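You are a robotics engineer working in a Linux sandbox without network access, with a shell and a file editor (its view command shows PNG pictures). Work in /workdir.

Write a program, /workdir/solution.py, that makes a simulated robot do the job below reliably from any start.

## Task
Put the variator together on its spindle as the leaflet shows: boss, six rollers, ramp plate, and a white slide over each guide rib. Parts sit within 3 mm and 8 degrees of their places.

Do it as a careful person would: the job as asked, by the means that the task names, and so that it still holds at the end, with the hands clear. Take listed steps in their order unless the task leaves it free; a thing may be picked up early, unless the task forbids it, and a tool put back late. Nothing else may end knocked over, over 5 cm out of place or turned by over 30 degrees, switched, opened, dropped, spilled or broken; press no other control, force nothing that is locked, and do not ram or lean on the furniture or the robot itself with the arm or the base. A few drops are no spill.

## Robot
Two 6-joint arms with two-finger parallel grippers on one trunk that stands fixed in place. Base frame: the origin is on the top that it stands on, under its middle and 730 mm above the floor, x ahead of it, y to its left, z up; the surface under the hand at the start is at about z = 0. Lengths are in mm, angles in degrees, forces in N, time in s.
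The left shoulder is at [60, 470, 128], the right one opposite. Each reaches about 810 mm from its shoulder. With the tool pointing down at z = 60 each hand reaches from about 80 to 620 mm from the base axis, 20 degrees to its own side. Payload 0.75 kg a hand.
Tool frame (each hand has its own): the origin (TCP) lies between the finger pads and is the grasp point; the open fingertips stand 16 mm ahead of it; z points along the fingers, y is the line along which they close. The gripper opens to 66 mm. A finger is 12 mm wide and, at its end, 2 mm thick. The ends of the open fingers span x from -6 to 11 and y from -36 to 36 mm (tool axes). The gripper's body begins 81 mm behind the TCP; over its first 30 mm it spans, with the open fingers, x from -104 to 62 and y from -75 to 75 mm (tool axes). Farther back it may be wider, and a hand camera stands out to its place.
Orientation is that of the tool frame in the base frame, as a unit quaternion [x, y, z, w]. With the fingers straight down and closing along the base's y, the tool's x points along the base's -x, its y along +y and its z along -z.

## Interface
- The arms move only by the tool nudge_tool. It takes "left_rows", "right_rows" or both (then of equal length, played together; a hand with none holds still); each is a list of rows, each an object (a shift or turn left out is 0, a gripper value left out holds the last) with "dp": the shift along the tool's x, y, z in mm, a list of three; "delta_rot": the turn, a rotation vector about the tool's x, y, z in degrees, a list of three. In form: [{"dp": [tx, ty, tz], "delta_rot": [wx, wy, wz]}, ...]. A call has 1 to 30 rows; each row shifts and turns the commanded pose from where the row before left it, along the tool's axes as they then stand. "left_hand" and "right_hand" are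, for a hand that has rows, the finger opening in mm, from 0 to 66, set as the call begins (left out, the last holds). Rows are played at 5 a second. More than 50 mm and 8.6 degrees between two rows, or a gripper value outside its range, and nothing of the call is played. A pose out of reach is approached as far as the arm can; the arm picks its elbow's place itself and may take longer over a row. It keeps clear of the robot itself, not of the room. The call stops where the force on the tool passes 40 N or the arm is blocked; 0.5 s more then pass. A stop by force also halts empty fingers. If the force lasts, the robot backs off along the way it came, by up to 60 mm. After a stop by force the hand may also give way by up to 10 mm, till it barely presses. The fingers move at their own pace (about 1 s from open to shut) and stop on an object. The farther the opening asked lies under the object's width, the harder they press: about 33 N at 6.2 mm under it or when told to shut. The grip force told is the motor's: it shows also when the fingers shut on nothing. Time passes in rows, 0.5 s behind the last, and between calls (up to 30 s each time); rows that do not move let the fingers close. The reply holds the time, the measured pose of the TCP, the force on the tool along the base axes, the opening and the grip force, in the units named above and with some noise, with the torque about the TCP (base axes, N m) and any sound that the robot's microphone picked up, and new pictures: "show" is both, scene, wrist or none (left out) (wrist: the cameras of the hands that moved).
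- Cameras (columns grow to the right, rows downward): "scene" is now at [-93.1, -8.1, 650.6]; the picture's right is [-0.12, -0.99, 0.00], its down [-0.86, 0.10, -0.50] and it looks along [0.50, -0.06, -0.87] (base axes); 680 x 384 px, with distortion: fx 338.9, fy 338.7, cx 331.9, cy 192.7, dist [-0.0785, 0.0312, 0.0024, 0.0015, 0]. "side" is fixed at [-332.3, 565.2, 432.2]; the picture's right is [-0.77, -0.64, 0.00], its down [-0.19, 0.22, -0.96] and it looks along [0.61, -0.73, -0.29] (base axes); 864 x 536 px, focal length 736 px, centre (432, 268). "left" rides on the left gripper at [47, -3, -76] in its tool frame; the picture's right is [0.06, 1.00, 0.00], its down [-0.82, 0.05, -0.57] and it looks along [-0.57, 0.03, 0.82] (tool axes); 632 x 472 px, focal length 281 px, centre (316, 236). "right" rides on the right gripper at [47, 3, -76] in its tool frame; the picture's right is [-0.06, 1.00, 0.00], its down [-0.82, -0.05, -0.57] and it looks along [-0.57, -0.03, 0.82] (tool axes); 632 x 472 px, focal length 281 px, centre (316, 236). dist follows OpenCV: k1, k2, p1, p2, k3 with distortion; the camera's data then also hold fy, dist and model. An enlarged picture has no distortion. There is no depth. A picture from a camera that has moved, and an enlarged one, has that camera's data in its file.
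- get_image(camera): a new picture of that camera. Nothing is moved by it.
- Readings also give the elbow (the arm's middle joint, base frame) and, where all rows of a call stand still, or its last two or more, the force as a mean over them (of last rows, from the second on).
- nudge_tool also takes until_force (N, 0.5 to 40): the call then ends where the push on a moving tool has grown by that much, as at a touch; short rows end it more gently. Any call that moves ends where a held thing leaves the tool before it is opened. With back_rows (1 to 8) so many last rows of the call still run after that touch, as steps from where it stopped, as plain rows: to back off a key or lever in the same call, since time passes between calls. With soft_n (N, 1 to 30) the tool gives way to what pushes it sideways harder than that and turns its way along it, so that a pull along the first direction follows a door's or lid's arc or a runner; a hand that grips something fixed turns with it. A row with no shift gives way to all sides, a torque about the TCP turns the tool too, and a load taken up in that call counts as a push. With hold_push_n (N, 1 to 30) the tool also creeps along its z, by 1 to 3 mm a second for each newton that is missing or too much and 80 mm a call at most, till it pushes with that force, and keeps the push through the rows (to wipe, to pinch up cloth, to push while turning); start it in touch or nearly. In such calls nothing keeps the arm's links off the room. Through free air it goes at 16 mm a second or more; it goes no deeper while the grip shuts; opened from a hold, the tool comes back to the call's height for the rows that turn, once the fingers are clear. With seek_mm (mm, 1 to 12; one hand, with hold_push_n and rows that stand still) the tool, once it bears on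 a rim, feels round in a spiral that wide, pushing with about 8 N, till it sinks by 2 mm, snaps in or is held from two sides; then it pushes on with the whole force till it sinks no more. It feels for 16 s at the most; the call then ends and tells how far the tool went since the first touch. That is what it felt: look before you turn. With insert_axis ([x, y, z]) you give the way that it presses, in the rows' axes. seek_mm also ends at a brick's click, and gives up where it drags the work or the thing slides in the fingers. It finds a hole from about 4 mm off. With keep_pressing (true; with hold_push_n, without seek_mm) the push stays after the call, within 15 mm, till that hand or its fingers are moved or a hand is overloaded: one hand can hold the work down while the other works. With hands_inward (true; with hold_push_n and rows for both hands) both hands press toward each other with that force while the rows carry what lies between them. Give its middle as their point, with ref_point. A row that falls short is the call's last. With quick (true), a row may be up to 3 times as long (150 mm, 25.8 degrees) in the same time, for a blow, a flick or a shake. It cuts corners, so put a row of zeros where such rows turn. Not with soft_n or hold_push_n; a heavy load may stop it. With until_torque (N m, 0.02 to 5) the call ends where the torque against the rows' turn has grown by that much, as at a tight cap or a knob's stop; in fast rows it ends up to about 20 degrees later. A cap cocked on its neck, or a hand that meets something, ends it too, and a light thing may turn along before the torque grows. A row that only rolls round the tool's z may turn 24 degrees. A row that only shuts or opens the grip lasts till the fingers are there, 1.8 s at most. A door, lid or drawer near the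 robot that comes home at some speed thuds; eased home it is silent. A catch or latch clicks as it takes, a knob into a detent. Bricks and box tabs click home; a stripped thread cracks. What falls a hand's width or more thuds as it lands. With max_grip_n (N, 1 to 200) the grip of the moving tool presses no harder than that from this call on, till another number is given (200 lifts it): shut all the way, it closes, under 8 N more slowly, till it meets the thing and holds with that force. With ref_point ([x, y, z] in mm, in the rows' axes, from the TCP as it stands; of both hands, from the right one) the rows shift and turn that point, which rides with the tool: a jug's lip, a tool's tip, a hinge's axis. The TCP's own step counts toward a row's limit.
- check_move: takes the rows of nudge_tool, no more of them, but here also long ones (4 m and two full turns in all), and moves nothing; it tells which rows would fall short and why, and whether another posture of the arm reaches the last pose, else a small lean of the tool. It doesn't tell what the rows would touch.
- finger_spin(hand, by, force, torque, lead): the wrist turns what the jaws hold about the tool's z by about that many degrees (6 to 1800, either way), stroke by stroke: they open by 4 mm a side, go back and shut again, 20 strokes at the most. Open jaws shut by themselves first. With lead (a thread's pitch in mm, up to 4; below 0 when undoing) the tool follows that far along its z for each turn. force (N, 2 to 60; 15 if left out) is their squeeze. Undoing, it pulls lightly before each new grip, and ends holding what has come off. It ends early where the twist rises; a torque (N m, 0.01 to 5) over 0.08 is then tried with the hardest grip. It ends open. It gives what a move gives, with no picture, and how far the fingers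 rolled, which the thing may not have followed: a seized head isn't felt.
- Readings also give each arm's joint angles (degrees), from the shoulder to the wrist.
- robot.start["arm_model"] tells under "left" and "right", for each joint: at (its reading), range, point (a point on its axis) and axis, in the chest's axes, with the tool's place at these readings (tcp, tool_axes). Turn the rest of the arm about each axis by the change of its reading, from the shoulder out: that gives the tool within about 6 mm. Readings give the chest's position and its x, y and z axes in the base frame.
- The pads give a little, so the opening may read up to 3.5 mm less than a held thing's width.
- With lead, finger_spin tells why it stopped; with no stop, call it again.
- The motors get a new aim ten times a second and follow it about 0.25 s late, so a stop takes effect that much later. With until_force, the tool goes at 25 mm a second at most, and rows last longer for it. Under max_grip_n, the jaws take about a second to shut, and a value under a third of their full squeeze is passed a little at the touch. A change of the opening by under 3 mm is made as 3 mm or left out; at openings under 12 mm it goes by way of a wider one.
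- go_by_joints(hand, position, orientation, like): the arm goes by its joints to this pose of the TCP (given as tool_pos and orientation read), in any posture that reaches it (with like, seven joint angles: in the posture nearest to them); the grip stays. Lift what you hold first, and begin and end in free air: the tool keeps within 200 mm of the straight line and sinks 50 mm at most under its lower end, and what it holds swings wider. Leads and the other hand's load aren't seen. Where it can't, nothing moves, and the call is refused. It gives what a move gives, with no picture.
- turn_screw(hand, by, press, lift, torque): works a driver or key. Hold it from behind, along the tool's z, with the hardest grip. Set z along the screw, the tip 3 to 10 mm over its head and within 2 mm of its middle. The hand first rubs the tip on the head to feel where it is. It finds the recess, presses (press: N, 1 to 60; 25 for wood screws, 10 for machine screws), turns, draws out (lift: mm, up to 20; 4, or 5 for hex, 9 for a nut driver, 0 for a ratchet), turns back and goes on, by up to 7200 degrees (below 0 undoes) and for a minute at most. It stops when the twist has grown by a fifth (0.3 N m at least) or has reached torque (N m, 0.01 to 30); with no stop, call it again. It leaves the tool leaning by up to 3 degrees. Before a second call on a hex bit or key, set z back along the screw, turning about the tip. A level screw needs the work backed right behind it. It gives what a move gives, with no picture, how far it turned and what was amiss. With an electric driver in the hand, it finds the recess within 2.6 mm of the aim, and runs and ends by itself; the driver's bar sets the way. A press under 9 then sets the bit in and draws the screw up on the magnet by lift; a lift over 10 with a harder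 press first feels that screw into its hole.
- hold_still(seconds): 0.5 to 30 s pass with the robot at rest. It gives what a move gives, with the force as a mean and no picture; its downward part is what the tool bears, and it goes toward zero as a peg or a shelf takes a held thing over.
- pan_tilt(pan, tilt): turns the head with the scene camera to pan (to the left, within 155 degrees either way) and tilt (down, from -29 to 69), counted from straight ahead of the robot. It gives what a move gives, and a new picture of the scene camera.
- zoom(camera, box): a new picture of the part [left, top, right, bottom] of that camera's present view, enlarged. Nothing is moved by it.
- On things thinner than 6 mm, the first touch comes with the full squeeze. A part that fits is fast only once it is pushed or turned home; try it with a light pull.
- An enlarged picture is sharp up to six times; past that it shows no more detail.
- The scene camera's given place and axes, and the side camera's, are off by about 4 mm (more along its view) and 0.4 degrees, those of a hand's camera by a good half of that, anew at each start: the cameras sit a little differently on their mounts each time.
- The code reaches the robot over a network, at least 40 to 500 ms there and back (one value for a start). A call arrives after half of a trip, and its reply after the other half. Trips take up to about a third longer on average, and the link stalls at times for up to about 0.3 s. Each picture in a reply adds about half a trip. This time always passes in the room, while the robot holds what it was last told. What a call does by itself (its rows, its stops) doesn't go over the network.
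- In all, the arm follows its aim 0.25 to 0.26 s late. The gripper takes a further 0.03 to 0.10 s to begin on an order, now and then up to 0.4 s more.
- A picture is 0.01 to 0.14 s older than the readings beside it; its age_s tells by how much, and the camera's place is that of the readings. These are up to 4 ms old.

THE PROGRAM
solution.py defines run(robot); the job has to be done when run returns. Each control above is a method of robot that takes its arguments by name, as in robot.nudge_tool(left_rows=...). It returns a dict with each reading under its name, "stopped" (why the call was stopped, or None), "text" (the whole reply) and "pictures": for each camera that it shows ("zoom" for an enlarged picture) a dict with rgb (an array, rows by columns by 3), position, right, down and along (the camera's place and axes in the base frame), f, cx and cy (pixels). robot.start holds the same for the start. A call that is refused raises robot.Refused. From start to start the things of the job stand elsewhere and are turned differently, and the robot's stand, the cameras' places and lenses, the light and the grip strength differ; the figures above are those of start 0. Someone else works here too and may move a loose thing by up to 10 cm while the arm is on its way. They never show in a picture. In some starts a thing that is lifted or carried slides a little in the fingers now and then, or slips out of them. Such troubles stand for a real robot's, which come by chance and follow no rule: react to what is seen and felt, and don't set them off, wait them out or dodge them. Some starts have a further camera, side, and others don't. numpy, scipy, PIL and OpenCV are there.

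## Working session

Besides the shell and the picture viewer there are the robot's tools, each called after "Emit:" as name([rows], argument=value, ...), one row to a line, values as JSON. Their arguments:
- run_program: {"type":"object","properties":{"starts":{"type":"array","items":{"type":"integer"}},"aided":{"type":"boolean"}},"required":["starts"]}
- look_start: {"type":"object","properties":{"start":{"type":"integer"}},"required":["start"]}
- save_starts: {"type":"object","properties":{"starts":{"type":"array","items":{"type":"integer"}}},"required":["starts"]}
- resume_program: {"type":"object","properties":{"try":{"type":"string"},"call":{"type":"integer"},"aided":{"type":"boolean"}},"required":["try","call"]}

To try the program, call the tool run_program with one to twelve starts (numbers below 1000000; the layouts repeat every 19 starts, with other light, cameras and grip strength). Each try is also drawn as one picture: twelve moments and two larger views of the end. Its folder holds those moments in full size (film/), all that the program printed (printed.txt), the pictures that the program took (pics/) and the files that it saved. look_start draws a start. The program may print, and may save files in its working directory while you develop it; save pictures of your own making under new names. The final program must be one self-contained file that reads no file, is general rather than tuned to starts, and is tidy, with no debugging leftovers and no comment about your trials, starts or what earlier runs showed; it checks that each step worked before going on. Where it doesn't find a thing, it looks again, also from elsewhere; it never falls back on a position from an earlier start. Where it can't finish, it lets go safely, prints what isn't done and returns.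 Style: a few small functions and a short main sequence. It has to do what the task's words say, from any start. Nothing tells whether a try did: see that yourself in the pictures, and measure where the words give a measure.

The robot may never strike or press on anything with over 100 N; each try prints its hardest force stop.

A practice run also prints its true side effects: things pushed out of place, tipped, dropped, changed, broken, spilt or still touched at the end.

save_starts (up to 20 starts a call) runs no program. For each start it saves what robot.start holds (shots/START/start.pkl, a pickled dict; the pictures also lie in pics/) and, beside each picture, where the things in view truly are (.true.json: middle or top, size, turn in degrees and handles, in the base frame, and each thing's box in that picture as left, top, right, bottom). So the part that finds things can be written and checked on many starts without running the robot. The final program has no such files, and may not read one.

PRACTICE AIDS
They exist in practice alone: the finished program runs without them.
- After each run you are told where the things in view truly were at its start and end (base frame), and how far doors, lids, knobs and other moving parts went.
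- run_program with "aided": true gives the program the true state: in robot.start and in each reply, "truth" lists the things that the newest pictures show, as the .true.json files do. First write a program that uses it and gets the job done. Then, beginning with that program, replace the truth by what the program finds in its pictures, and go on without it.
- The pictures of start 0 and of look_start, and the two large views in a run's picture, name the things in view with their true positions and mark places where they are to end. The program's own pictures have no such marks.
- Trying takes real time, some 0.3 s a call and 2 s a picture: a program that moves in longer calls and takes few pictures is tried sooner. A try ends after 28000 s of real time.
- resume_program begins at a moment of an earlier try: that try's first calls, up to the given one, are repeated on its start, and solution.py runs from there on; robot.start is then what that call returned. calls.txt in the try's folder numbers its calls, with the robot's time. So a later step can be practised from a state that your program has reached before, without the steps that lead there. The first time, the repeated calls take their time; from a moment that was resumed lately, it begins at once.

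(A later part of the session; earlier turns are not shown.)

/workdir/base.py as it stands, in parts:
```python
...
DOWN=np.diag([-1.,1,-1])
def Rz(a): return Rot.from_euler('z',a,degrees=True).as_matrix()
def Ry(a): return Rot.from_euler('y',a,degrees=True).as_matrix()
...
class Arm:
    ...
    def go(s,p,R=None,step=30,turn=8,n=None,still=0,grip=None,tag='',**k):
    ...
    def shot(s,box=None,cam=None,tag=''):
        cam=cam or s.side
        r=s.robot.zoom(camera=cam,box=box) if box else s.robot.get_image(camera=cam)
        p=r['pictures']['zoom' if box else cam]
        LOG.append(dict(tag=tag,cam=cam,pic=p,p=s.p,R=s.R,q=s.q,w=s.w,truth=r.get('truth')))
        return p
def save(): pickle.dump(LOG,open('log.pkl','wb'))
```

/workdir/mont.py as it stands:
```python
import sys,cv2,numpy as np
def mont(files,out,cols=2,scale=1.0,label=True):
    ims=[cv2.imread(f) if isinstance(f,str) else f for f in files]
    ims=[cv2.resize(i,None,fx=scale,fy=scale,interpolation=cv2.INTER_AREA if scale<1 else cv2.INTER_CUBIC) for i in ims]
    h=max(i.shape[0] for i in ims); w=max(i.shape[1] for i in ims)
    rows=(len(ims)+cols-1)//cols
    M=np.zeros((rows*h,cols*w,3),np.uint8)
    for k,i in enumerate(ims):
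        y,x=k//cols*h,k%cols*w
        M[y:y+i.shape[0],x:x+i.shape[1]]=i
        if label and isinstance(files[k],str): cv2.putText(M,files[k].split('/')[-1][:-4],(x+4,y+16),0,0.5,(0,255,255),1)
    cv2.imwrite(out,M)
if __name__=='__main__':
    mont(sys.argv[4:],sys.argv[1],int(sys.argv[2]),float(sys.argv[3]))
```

View /workdir/v/a.png

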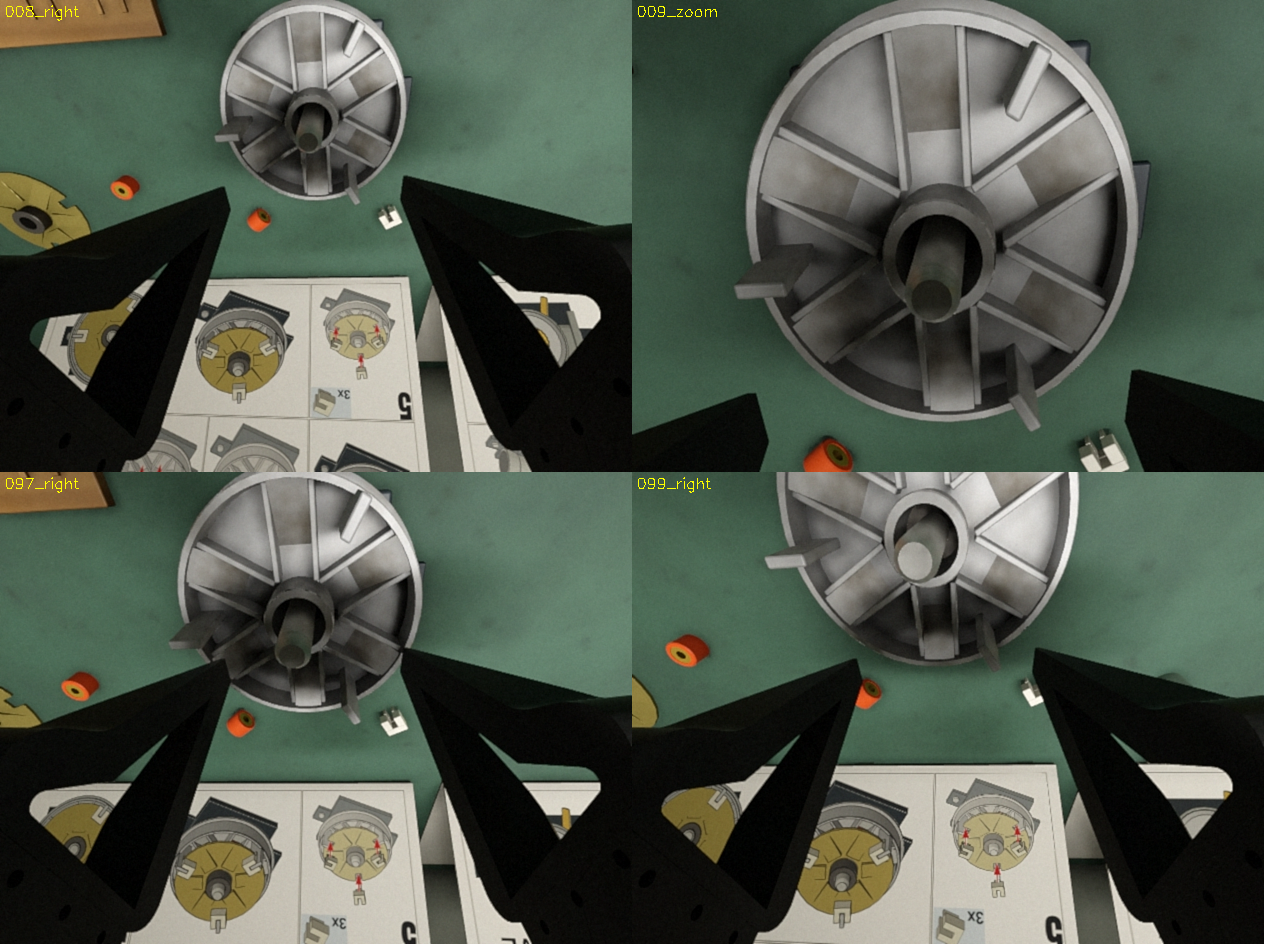

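```bash
cd /workdir; python3 - <<'E'
import pickle,numpy as np
np.set_printoptions(precision=2,suppress=True,linewidth=160)
for i in [0,1,2,7]:
    s=pickle.load(open(f'shots/{i}/start.pkl','rb'))
    for side in ['left','right']:
        m=s['arm_model'][side]; P=np.array(m['point']); t=np.array(m['tcp'])
        d=lambda a,b: np.linalg.norm(a-b).round(2)
        e=P[3]-P[1]; f=P[5]-P[3]
        print(i,side,P[1],d(P[1],P[3]),d(P[3],P[4]),d(P[3],P[5]),d(P[5],P[6]),d(P[5],t),'at',m['at'],'ua elev',np.degrees(np.arctan2(e[2],np.hypot(*e[:2]))).round(2),'fa elev',np.degrees(np.arctan2(f[2],np.hypot(*f[:2]))).round(2),'az',np.degrees(np.arctan2(f[1],f[0])).round(2))
        p=s['pictures'][side]; R=np.array(m['tool_axes']).T
        print('    cam',R.T@(p['position']-t-[0,0,128]),(R.T@np.array([p['right'],p['down'],p['along']]).T).T.round(4).tolist(),p['f'],p['rgb'].shape)
for i in range(19):
    s=pickle.load(open(f'shots/{i}/start.pkl','rb'))
    p=s['pictures']['scene']
    print(i,list(s['pictures']),s['left_tool_pos'],s['right_tool_pos'],s['head pan, tilt'],p['position'],p['f'],p['rgb'].shape,s['pictures']['right']['f'],s['pictures']['right']['rgb'].shape,s['pictures']['right'].get('dist'))
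E
```

```text
0 left [ 60. 470.   0.] 305.83 200.07 300.09 104.72 199.73 at [62.44, 30.97, 0.0, 41.79, 0.02, 108.25, 62.12] ua elev 47.81 fa elev 17.23 az -62.44
    cam [ 47.08  -2.96 -76.09] [[0.0607, 0.9982, -0.0018], [-0.8159, 0.0486, -0.5763], [-0.5752, 0.0366, 0.8174]] 281.2 (472, 632, 3)
0 right [  60. -470.    0.] 305.84 200.02 300.0 104.71 199.72 at [49.46, 3.2, 0.0, 70.67, 0.12, 106.87, 49.1] ua elev 75.58 fa elev 16.14 az 49.46
    cam [ 46.07   2.94 -75.41] [[-0.0591, 0.9981, -0.0019], [-0.8158, -0.0493, -0.5762], [-0.5752, -0.0324, 0.8173]] 281.2 (472, 632, 3)
1 left [ 60. 470.   0.] 305.91 200.04 300.0 104.71 199.72 at [0.12, -3.04, 0.0, 83.55, -0.11, 100.28, -0.13] ua elev 81.82 fa elev 9.48 az -0.12
    cam [ 47.49  -2.61 -76.39] [[0.0598, 0.9982, 0.0002], [-0.8171, 0.0492, -0.5742], [-0.5732, 0.0342, 0.8187]] 281.2 (472, 632, 3)
1 right [  60. -470.    0.] 305.91 199.93 299.96 104.81 199.71 at [16.31, -9.12, 0.0, 89.33, 0.21, 100.48, 16.13] ua elev 87.89 fa elev 9.79 az 16.31
    cam [ 47.59   1.94 -75.24] [[-0.0598, 0.9982, 0.0004], [-0.8172, -0.0487, -0.5744], [-0.5733, -0.0347, 0.8186]] 281.2 (472, 632, 3)
2 left [ 60. 470.   0.] 305.86 200.03 300.06 104.81 199.83 at [52.62, 22.46, 0.0, 51.01, 0.06, 107.46, 52.33] ua elev 56.31 fa elev 16.54 az -52.63
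    cam [ 47.44  -2.78 -76.17] [[0.0597, 0.9982, 0.0002], [-0.8163, 0.0489, -0.5754], [-0.5743, 0.0342, 0.8178]] 281.2 (472, 632, 3)
2 right [  60. -470.    0.] 305.87 200.05 300.01 104.71 199.72 at [50.56, 10.42, 0.0, 65.4, 0.08, 105.02, 50.19] ua elev 68.36 fa elev 14.18 az 50.58
    cam [ 46.41   1.99 -75.48] [[-0.0596, 0.9982, 0.0], [-0.8164, -0.0487, -0.5753], [-0.5742, -0.0342, 0.8179]] 281.2 (472, 632, 3)
7 left [ 60. 470.   0.] 305.91 200.02 300.01 104.71 199.71 at [-0.13, -19.14, 0.0, 90.93, 0.07, 108.89, -0.19] ua elev 82.09 fa elev 18.2 az 0.12
    cam [ 47.35  -3.02 -76.27] [[0.0591, 0.9983, 0.0006], [-0.8167, 0.0487, -0.5748], [-0.5739, 0.0336, 0.8183]] 281.2 (472, 632, 3)
7 right [  60. -470.    0.] 305.94 200.03 300.03 104.71 199.72 at [35.33, -16.97, 0.0, 84.23, -0.08, 113.5, 35.25] ua elev 84.25 fa elev 22.72 az 35.32
    cam [ 45.81   3.54 -75.31] [[-0.0605, 0.9982, 0.0006], [-0.8169, -0.0492, -0.5749], [-0.5738, -0.0352, 0.8183]] 281.2 (472, 632, 3)
0 ['scene', 'right', 'left', 'side'] [286.0, 36.9, 243.8] [294.8, -194.8, 307.9] [-6.9, 59.9] [-93.1  -8.1 650.6] 338.9 (384, 680, 3) 281.2 (472, 632, 3) None
1 ['scene', 'right', 'left', 'side'] [396.7, 469.7, 280.6] [352.3, -383.9, 285.1] [-3.2, 56.2] [-88.6  -4.1 655.1] 320.0 (384, 680, 3) 281.2 (472, 632, 3) None
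2 ['scene', 'right', 'left', 'side'] [335.5, 109.3, 268.1] [314.7, -160.3, 286.2] [-27.7, 65.8] [-106.6  -28.   644.1] 322.7 (384, 680, 3) 281.2 (472, 632, 3) None
3 ['scene', 'right', 'left', 'side'] [345.1, 71.4, 243.7] [277.9, -218.9, 293.2] [-30.1, 51.6] [-94.  -38.3 661.1] 339.5 (384, 680, 3) 281.2 (472, 632, 3) None
4 ['scene', 'right', 'left', 'side'] [334.5, 110.7, 244.4] [321.6, -144.9, 244.8] [-19.9, 59.6] [-96.3 -23.  650.9] 345.8 (384, 680, 3) 281.2 (472, 632, 3) None
5 ['scene', 'right', 'left', 'side'] [300.4, 469.7, 320.6] [285.5, -306.2, 324.2] [-13.7, 60.8] [-94.7 -15.9 648.1] 299.6 (384, 680, 3) 281.2 (472, 632, 3) None
6 ['scene', 'right', 'left', 'side'] [395.2, 469.9, 203.5] [292.0, -364.1, 369.7] [4.4, 52.6] [-85.    5.7 659.6] 302.1 (384, 680, 3) 281.2 (472, 632, 3) None
7 ['scene', 'right', 'left', 'side'] [300.4, 470.2, 325.1] [258.8, -329.2, 348.7] [-24.4, 53.7] [-92.5 -30.7 658.2] 316.6 (384, 680, 3) 281.2 (472, 632, 3) None
8 ['scene', 'right', 'left', 'side'] [349.9, 45.0, 243.6] [324.1, -262.6, 246.4] [-14.7, 49.1] [-83.9 -19.9 664.4] 292.3 (384, 680, 3) 281.2 (472, 632, 3) None
9 ['scene', 'right', 'left', 'side'] [288.3, 14.4, 243.5] [275.2, -222.3, 303.1] [-36.1, 64.1] [-109.6  -36.8  645.9] 308.2 (384, 680, 3) 281.2 (472, 632, 3) None
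10 ['scene', 'right', 'left', 'side'] [274.5, 89.6, 282.2] [308.6, -171.5, 276.0] [-26.1, 62.5] [-102.2  -28.2  647.7] 336.4 (384, 680, 3) 281.2 (472, 632, 3) None
11 ['scene', 'right', 'left', 'side'] [308.3, 172.3, 270.1] [336.3, -106.2, 244.2] [6.3, 53.0] [-85.5   8.1 659.2] 256.1 (384, 680, 3) 281.2 (472, 632, 3) None
12 ['scene', 'right', 'left', 'side'] [338.2, 100.4, 244.4] [322.3, -142.1, 244.7] [-8.9, 61.3] [-95.1 -10.2 648.9] 311.5 (384, 680, 3) 281.2 (472, 632, 3) None
13 ['scene', 'right', 'left', 'side'] [288.1, 13.9, 247.2] [303.4, -288.9, 346.3] [-2.0, 55.1] [-87.4  -2.6 656.4] 297.2 (384, 680, 3) 281.2 (472, 632, 3) None
14 ['scene', 'right', 'left', 'side'] [287.0, 30.4, 266.5] [410.8, -402.1, 272.7] [-13.0, 56.8] [-90.9 -15.9 654.3] 320.1 (384, 680, 3) 281.2 (472, 632, 3) None
15 ['scene', 'right', 'left', 'side'] [333.7, 114.2, 244.9] [301.3, -185.2, 304.7] [0.9, 57.7] [-90.1   1.1 653.2] 307.1 (384, 680, 3) 281.2 (472, 632, 3) None
16 ['scene', 'right', 'left', 'side'] [349.3, 45.1, 243.0] [312.4, -277.3, 246.1] [-39.8, 64.1] [-112.1  -39.8  645.9] 257.1 (384, 680, 3) 281.2 (472, 632, 3) None
17 ['scene', 'right', 'left', 'side'] [286.4, 33.4, 243.8] [327.9, -258.4, 280.9] [-28.8, 53.3] [-94.7 -36.  658.8] 315.7 (384, 680, 3) 281.2 (472, 632, 3) None
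18 ['scene', 'right', 'left', 'side'] [279.8, 69.3, 275.7] [347.7, -230.4, 246.0] [-22.2, 60.0] [-97.8 -25.4 650.5] 290.0 (384, 680, 3) 281.2 (472, 632, 3) None
```

```bash
cd /workdir; cat >> base.py <<'E'
def proj(pic,P):
    d=np.atleast_2d(P)-pic['position']; z=d@pic['along']
    return np.stack([pic['cx']+pic['f']*(d@pic['right'])/z,pic['cy']+pic['f']*(d@pic['down'])/z],1)
def zoom_at(s,cam,full,P,size,tag=''):
    u,v=proj(full,P)[0]; d=(np.array(P)-full['position'])@full['along']; h=size/2*full['f']/d
    H,W=full['rgb'].shape[:2]; w=h*W/H
    u=np.clip(u,w,W-w); v=np.clip(v,h,H-h)
    return s.shot([int(u-w),int(v-h),int(u+w),int(v+h)],cam,tag)
def look(A,T,yaw,tilt,dist,ang=20):
    R=Rz(yaw)@Ry(-tilt)@DOWN
    d=R@np.array([-np.sin(np.radians(ang)),0,np.cos(np.radians(ang))])
    C=np.array(T)-d*dist
    return C-R@np.array([47,3,-76]),R
E
cat > exp.py <<'E'
def run(robot):
    A=Arm(robot,'right')
    S=robot.start['pictures']
    P=np.array([338,-118,40.])
    zoom_at(A,'scene',S['scene'],P,150,'pul'); zoom_at(A,'side',S['side'],P,125,'pul')
    for T in ([181,-70,8],[231,-150,8],[438,-59,8],[272,-59,9]): zoom_at(A,'side',S['side'],T,100,'part')
    zoom_at(A,'side',S['side'],[429,-413,7],120,'plate')
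    for yaw,tilt in [(0,0),(50,0),(110,0),(170,0),(50,0),(-50,0),(50,25),(50,50),(10,50),(95,50)]:
        p,R=look(A,P,yaw,tilt,200)
        A.go(p+[0,0,40],R); A.go(p,R,still=1)
        f=A.shot(tag='pul'); zoom_at(A,'right',f,P,165,'pul')
        if (yaw,tilt) in [(0,0),(110,0)]: zoom_at(A,'side',S['side'],p+[0,0,90],280,'grip')
    for T,sz,views in [([231,-150,8],45,[(50,0),(50,50),(90,50),(10,50)]),([181,-70,8],45,[(67,0),(67,55),(120,55)]),([429,-413,7],125,[(0,0),(10,30),(10,55)])]:
        for yaw,tilt in views:
            p,R=look(A,T,yaw,tilt,175 if tilt else 140)
            A.go(p+[0,0,60],R); A.go(p,R,still=1)
            f=A.shot(tag='part'); zoom_at(A,'right',f,T,sz*1.3,'part')
            A.go(p+[0,0,60],R)
    save()
E
cat base.py exp.py > solution.py
```

```text
(no output)
```

Emit:
run_program(starts=[1], aided=true)

```text
start 1: the program crashed; ended at 72 s after 83 calls; force stops 0; side effects: none; picture: runs/004_start1/film.png
truly, at the start (base frame, mm): variator boss middle [444.0, 33.0, 19.0], turned 123.0 degrees; ramp plate middle [429.0, -413.0, 7.0], turned -131.0 degrees; roller weight middle [321.0, -430.0, 9.0], turned 3.0 degrees; roller weight middle [205.0, -337.0, 17.0], turned 92.0 degrees; roller weight middle [259.0, -221.0, 17.0], turned 106.0 degrees; roller weight middle [398.0, -297.0, 7.0], turned -143.0 degrees; roller weight middle [437.0, -181.0, 9.0], turned -141.0 degrees; roller weight middle [272.0, -59.0, 9.0], turned -64.0 degrees; plate slide middle [181.0, -70.0, 8.0], turned -23.0 degrees; plate slide middle [231.0, -150.0, 8.0], turned 34.0 degrees; plate slide middle [438.0, -59.0, 8.0], turned -151.0 degrees; rocker carrier middle [395.0, 482.0, 21.0], turned -90.0 degrees; float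 bowl middle [282.0, 380.0, 22.0], turned -90.0 degrees; scrap tray middle [412.0, 320.0, 12.0], turned -90.0 degrees; lapped cylinder head middle [340.0, 666.0, 76.0], turned -90.0 degrees; roller holder middle [245.0, -285.0, 5.0], turned -91.0 degrees
truly, at the end (base frame, mm): variator boss middle [444.0, 33.0, 19.0], turned 123.0 degrees; ramp plate middle [429.0, -413.0, 7.0], turned -131.0 degrees; roller weight middle [321.0, -430.0, 9.0], turned 3.0 degrees; roller weight middle [205.0, -337.0, 17.0], turned 92.0 degrees; roller weight middle [259.0, -221.0, 17.0], turned 106.0 degrees; roller weight middle [398.0, -297.0, 7.0], turned -143.0 degrees; roller weight middle [437.0, -181.0, 9.0], turned -141.0 degrees; roller weight middle [272.0, -59.0, 9.0], turned -64.0 degrees; plate slide middle [181.0, -70.0, 8.0], turned -23.0 degrees; plate slide middle [231.0, -150.0, 8.0], turned 34.0 degrees; plate slide middle [438.0, -59.0, 8.0], turned -151.0 degrees; new float middle [272.0, 85.0, 11.0], turned -90.0 degrees; rocker carrier middle [395.0, 482.0, 21.0], turned -90.0 degrees; cracked float middle [427.0, 180.0, 11.0], turned -90.0 degrees; roller holder middle [245.0, -285.0, 5.0], turned -91.0 degrees; float bowl middle [282.0, 380.0, 22.0], turned -90.0 degrees
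 F [-0.7  0.6  2. ] w 66.0 
 right t 53.5 cmd [ 234.   -226.02  115.01] err [-30.6  124.92  11.89] rot [ -1.61  -0.9  -45.3 ] F [ 0.5  1.3 -3.9] w 66.0 
 right t 56.0 cmd [ 156.66 -166.15  115.01] err [ 37.64 162.45  17.79] rot [ -0.68  -0.81 -44.76] F [ 0.3 -8.3 -0.8] w 66.0 
 right t 57.2 cmd [ 156.66 -166.15   55.01] err [ 36.74 162.95  19.89] rot [ -0.24  -0.56 -45.2 ] F [-0.1  0.8  1.6] w 66.0 
 right t 58.5 cmd [ 156.66 -166.15  115.01] err [ 36.44 162.55   0.39] rot [ -2.2   -1.15 -45.35] F [ 0.2  0.9 -3.5] w 66.0 
 right t 61.2 cmd [183.42 -71.98 123.56] err [ 97.28 117.28  16.94] rot [ -0.49  -0.75 -45.57] F [-3.9 -9.1 -2.9] w 66.0 
 right t 62.4 cmd [183.42 -71.98  63.56] err [ 95.48 114.18   1.84] rot [ -2.45  -0.77 -45.2 ] F [ 4.9 10.9 -0.6] w 66.0 
 right t 63.6 cmd [183.42 -71.98 123.56] err [ 96.88 117.58  16.34] rot [ -0.75  -0.78 -45.57] F [-2.8 -8.1 -2.1] w 66.0 
 right t 65.6 cmd [ 152.57 -144.65  108.2 ] err [ 52.33 161.45   5.1 ] rot [ -1.75  -0.29 -45.47] F [ 0.2  7.4 -1.8] w 66.0 
 right t 66.8 cmd [ 152.57 -144.65   48.2 ] err [ 53.73 159.85  20.7 ] rot [ -0.34  -0.61 -45.61] F [0.1 0.3 2. ] w 66.0 
 right t 68.0 cmd [ 152.57 -144.65  108.2 ] err [ 53.93 157.75   3.2 ] rot [ -2.02  -1.41 -45.38] F [ 0.4  0.1 -2.2] w 66.0 
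 right t 70.0 cmd [ 223.51 -137.63  108.2 ] err [ 28.29 116.73  11.3 ] rot [ -1.68  -0.62 -54.09] F [ 1.4  5.2 -1.9] w 66.0 
 right t 71.6 cmd [ 223.51 -137.63   48.2 ] err [ 27.69 114.53  21.4 ] rot [ -0.61  -0.69 -53.62] F [-0.2  1.3  2.4] w 66.0 
Traceback (most recent call last):
  File "solution.py", line 68, in run
    f=A.shot(tag='part'); zoom_at(A,'right',f,T,sz*1.3,'part')
                          ~~~~~~~^^^^^^^^^^^^^^^^^^^^^^^^^^^^^
  File "solution.py", line 46, in zoom_at
    return s.shot([int(u-w),int(v-h),int(u+w),int(v+h)],cam,tag)
           ~~~~~~^^^^^^^^^^^^^^^^^^^^^^^^^^^^^^^^^^^^^^^^^^^^^^^
  File "solution.py", line 34, in shot
    r=s.robot.zoom(camera=cam,box=box) if box else s.robot.get_image(camera=cam)
      ~~~~~~~~~~~~^^^^^^^^^^^^^^^^^^^^
Refused: -580 is not a number from 0 to 632
```

```bash
cd /workdir; head -28 runs/004_start1/printed.txt | cut -c1-200; ls runs/004_start1/pics/*zoom.png | tr '\n' ' '; f=($(ls runs/004_start1/pics/*zoom*.png)); python3 mont.py v/a.png 2 1 ${f[1]} ${f[2]} ${f[3]} ${f[6]} ${f[8]} ${f[11]}
```

```text
 right t 3.5 cmd [ 316.6  -121.    191.94] err [-0.6  -6.4  -2.14] rot [-0.57  0.11  0.23] F [-3.1 -4.7 -1.5] w 66.0 
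 right t 4.7 cmd [ 316.6  -121.    151.94] err [ 2.3  -2.2   2.96] rot [ 0.   -0.46  0.11] F [-0.7  1.5  1.8] w 66.0 
 right t 7.0 cmd [ 326.54 -136.32  191.94] err [ -0.24   0.92 -12.04] rot [-1.52  0.55 -0.05] F [ 0.5  1.4 -2.8] w 66.0 
 right t 8.2 cmd [ 326.54 -136.32  151.94] err [-0.24  1.22 -0.84] rot [-0.57 -0.14  0.16] F [1.5 1.4 1.7] w 66.0 
 right t 10.6 cmd [ 348.14 -137.09  191.94] err [-1.64 -0.01 -1.74] rot [-0.54 -0.18 -0.05] F [-2.  -3.1 -2. ] w 66.0 
 right t 11.8 cmd [ 348.14 -137.09  151.94] err [-0.84  0.69  3.56] rot [-0.26 -0.38 -0.05] F [0.6 0.2 2.1] w 66.0 
 right t 14.4 cmd [ 359.6  -118.76  191.94] err [ 0.4  -1.44 -2.04] rot [-0.58 -0.06 -0.44] F [-3.9 -5.3 -2.1] w 66.0 
 right t 15.6 cmd [ 359.6  -118.76  151.94] err [ 0.7  -0.44  3.36] rot [-0.37 -0.31 -0.21] F [-0.1  0.7  2.3] w 66.0 
 right t 19.6 cmd [ 326.54 -136.32  191.94] err [ 2.86  2.32 -9.14] rot [-1.23  0.19  0.31] F [4.3 4.5 1.1] w 66.0 
 right t 20.8 cmd [ 326.54 -136.32  151.94] err [ 0.76  0.42 -2.54] rot [-0.93 -0.18  0.41] F [2.9 2.3 1.7] w 66.0 
 right t 24.3 cmd [ 321.94 -103.53  191.94] err [ 0.46 -1.67 -1.74] rot [-0.71 -0.17  0.2 ] F [-2.4 -4.7 -1.6] w 66.0 
 right t 25.5 cmd [ 321.94 -103.53  151.94] err [1.46 0.33 1.76] rot [-0.24 -0.52 -0.05] F [1.4 0.7 2. ] w 66.0 
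 right t 29.0 cmd [ 297.42 -171.03  172.41] err [ 0.08 -0.77 -5.11] rot [-1.06 -0.1   0.08] F [2.1 4.7 0.5] w 66.0 
 right t 30.2 cmd [ 297.42 -171.03  132.41] err [ 0.68 -0.07  2.49] rot [ 0.09 -0.73  0.24] F [0.  0.  1.8] w 66.0 
 right t 31.8 cmd [ 276.34 -196.16  135.56] err [ 0.96  0.76 -3.26] rot [-0.78  0.29 -0.32] F [2.8 2.9 0. ] w 66.0 
 right t 33.5 cmd [ 276.34 -196.16   95.56] err [ 1.66  0.26 20.94] rot [ 0.15 -0.46 -0.05] F [0.1 0.8 0.3] w 66.0 
 right t 35.6 cmd [ 240.52 -138.23  135.56] err [ 0.78 -3.47 15.14] rot [-1.01 -0.39  0.66] F [ 1.3 -4.  -0.7] w 66.0 
 right t 36.7 cmd [ 240.52 -138.23   95.56] err [ 0.58 -0.07 20.34] rot [-0.22 -0.27  0.02] F [-0.9 -0.1  2.7] w 66.0 
 right t 38.9 cmd [ 349.66 -216.87  135.56] err [-57.86  42.07  -8.26] rot [ -1.23  -0.59 -44.94] F [ 3.3  2.7 -0.9] w 66.0 
 right t 39.9 cmd [ 349.66 -216.87   95.56] err [-56.56  41.07  25.24] rot [  0.23  -0.1  -45.67] F [0.1 0.6 1.2] w 66.0 
 right t 42.6 cmd [ 232.73 -152.6   123.56] err [ 22.27 104.    18.54] rot [ -0.55  -0.77 -44.73] F [-2.7 -4.3 -0.6] w 66.0 
 right t 43.8 cmd [ 232.73 -152.6    63.56] err [ 23.47 106.2   22.84] rot [ -0.23  -0.62 -44.84] F [-0.6  0.5  2.1] w 66.0 
 right t 45.0 cmd [ 232.73 -152.6   123.56] err [ 23.67 105.3    4.44] rot [ -2.17  -0.62 -44.95] F [ 0.   1.1 -2.8] w 66.0 
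 right t 47.0 cmd [ 184.44 -210.16  115.01] err [ -5.34 158.96  20.29] rot [ -0.32   0.02 -45.07] F [ 0.1 -0.5  0.4] w 66.0 
 right t 48.2 cmd [ 184.44 -210.16   55.01] err [ -4.04 156.16  22.09] rot [ -0.49  -0.63 -45.26] F [-1.5  1.2  1.7] w 66.0 
 right t 49.4 cmd [ 184.44 -210.16  115.01] err [ -2.84 155.36   7.29] rot [ -1.96  -1.44 -45.01] F [ 0.3  0.7 -3.9] w 66.0 
 right t 51.0 cmd [ 234.   -226.02  115.01] err [-27.6  127.52  16.09] rot [ -1.02  -0.85 -46.04] F [-0.1  4.8 -1.6] w 66.0 
 right t 52.1 cmd [ 234.   -226.02   55.01] err [-28.8  128.12  24.99] rot [  0.14  -0.57 -45.41] F [-0.7  0.6  2. ] w 66.0 
runs/004_start1/pics/001_zoom.png runs/004_start1/pics/002_zoom.png runs/004_start1/pics/003_zoom.png runs/004_start1/pics/004_zoom.png runs/004_start1/pics/005_zoom.png runs/004_start1/pics/006_zoom.png runs/004_start1/pics/007_zoom.png runs/004_start1/pics/011_zoom.png runs/004_start1/pics/012_zoom.png runs/004_start1/pics/017_zoom.png runs/004_start1/pics/021_zoom.png runs/004_start1/pics/022_zoom.png runs/004_start1/pics/027_zoom.png runs/004_start1/pics/032_zoom.png runs/004_start1/pics/037_zoom.png runs/004_start1/pics/041_zoom.png runs/004_start1/pics/046_zoom.png runs/004_start1/pics/051_zoom.png runs/004_start1/pics/055_zoom.png runs/004_start1/pics/060_zoom.png runs/004_start1/pics/066_zoom.png runs/004_start1/pics/071_zoom.png runs/004_start1/pics/077_zoom.png runs/004_start1/pics/083_zoom.png runs/004_start1/pics/089_zoom.png 
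```

View /workdir/v/a.png

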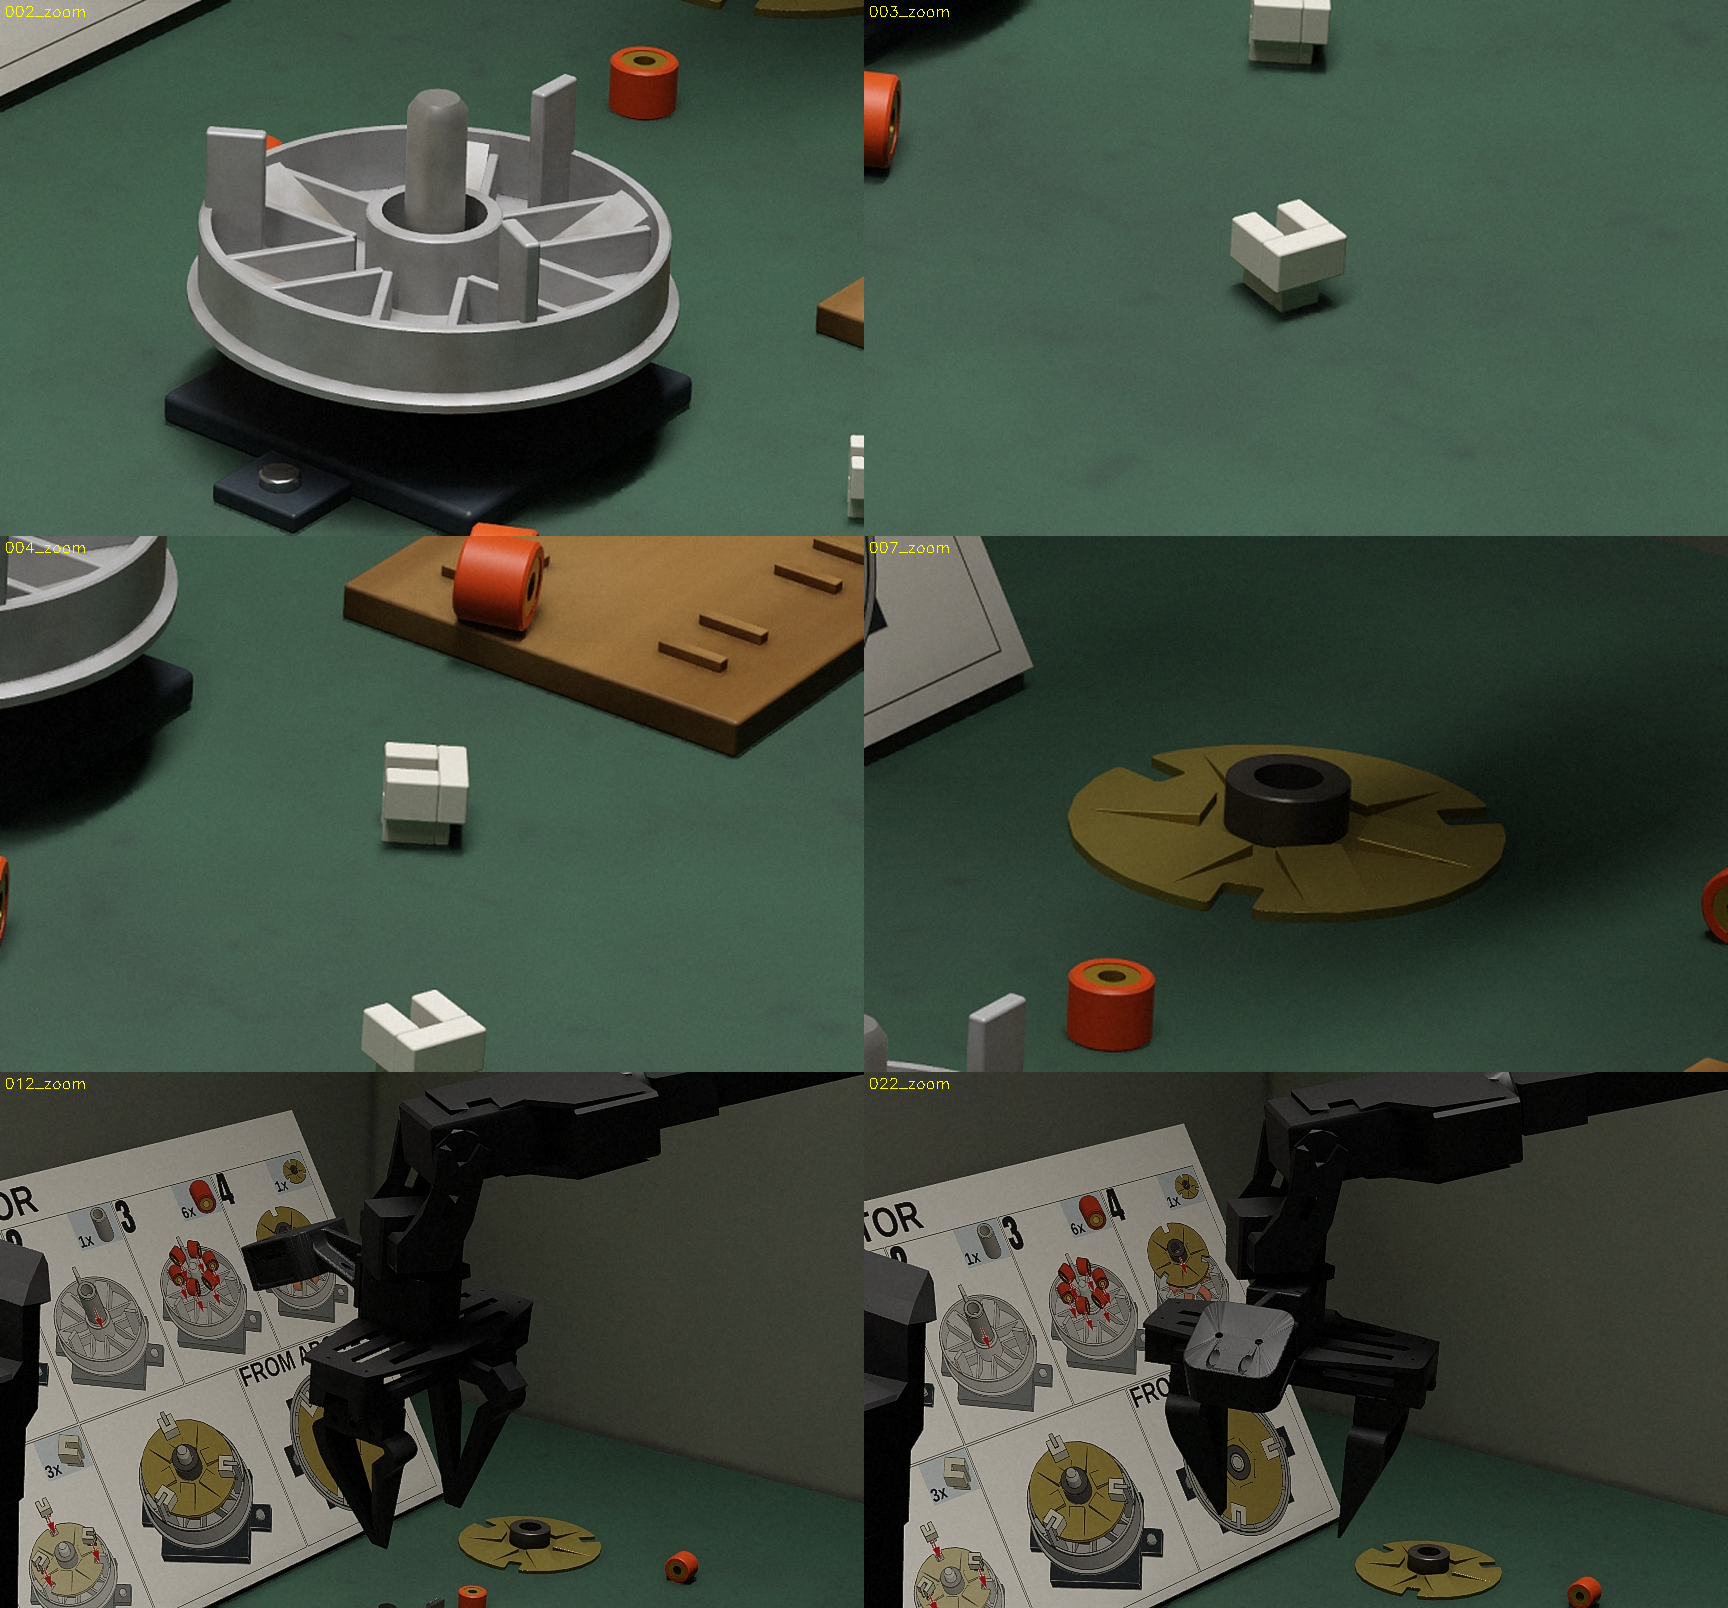

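```bash
cd /workdir
f=($(ls runs/004_start1/pics/*zoom*.png)); python3 mont.py v/a.png 2 1 ${f[7]} ${f[9]} ${f[14]} ${f[15]} ${f[16]} ${f[17]}
```

```text
(no output)
```

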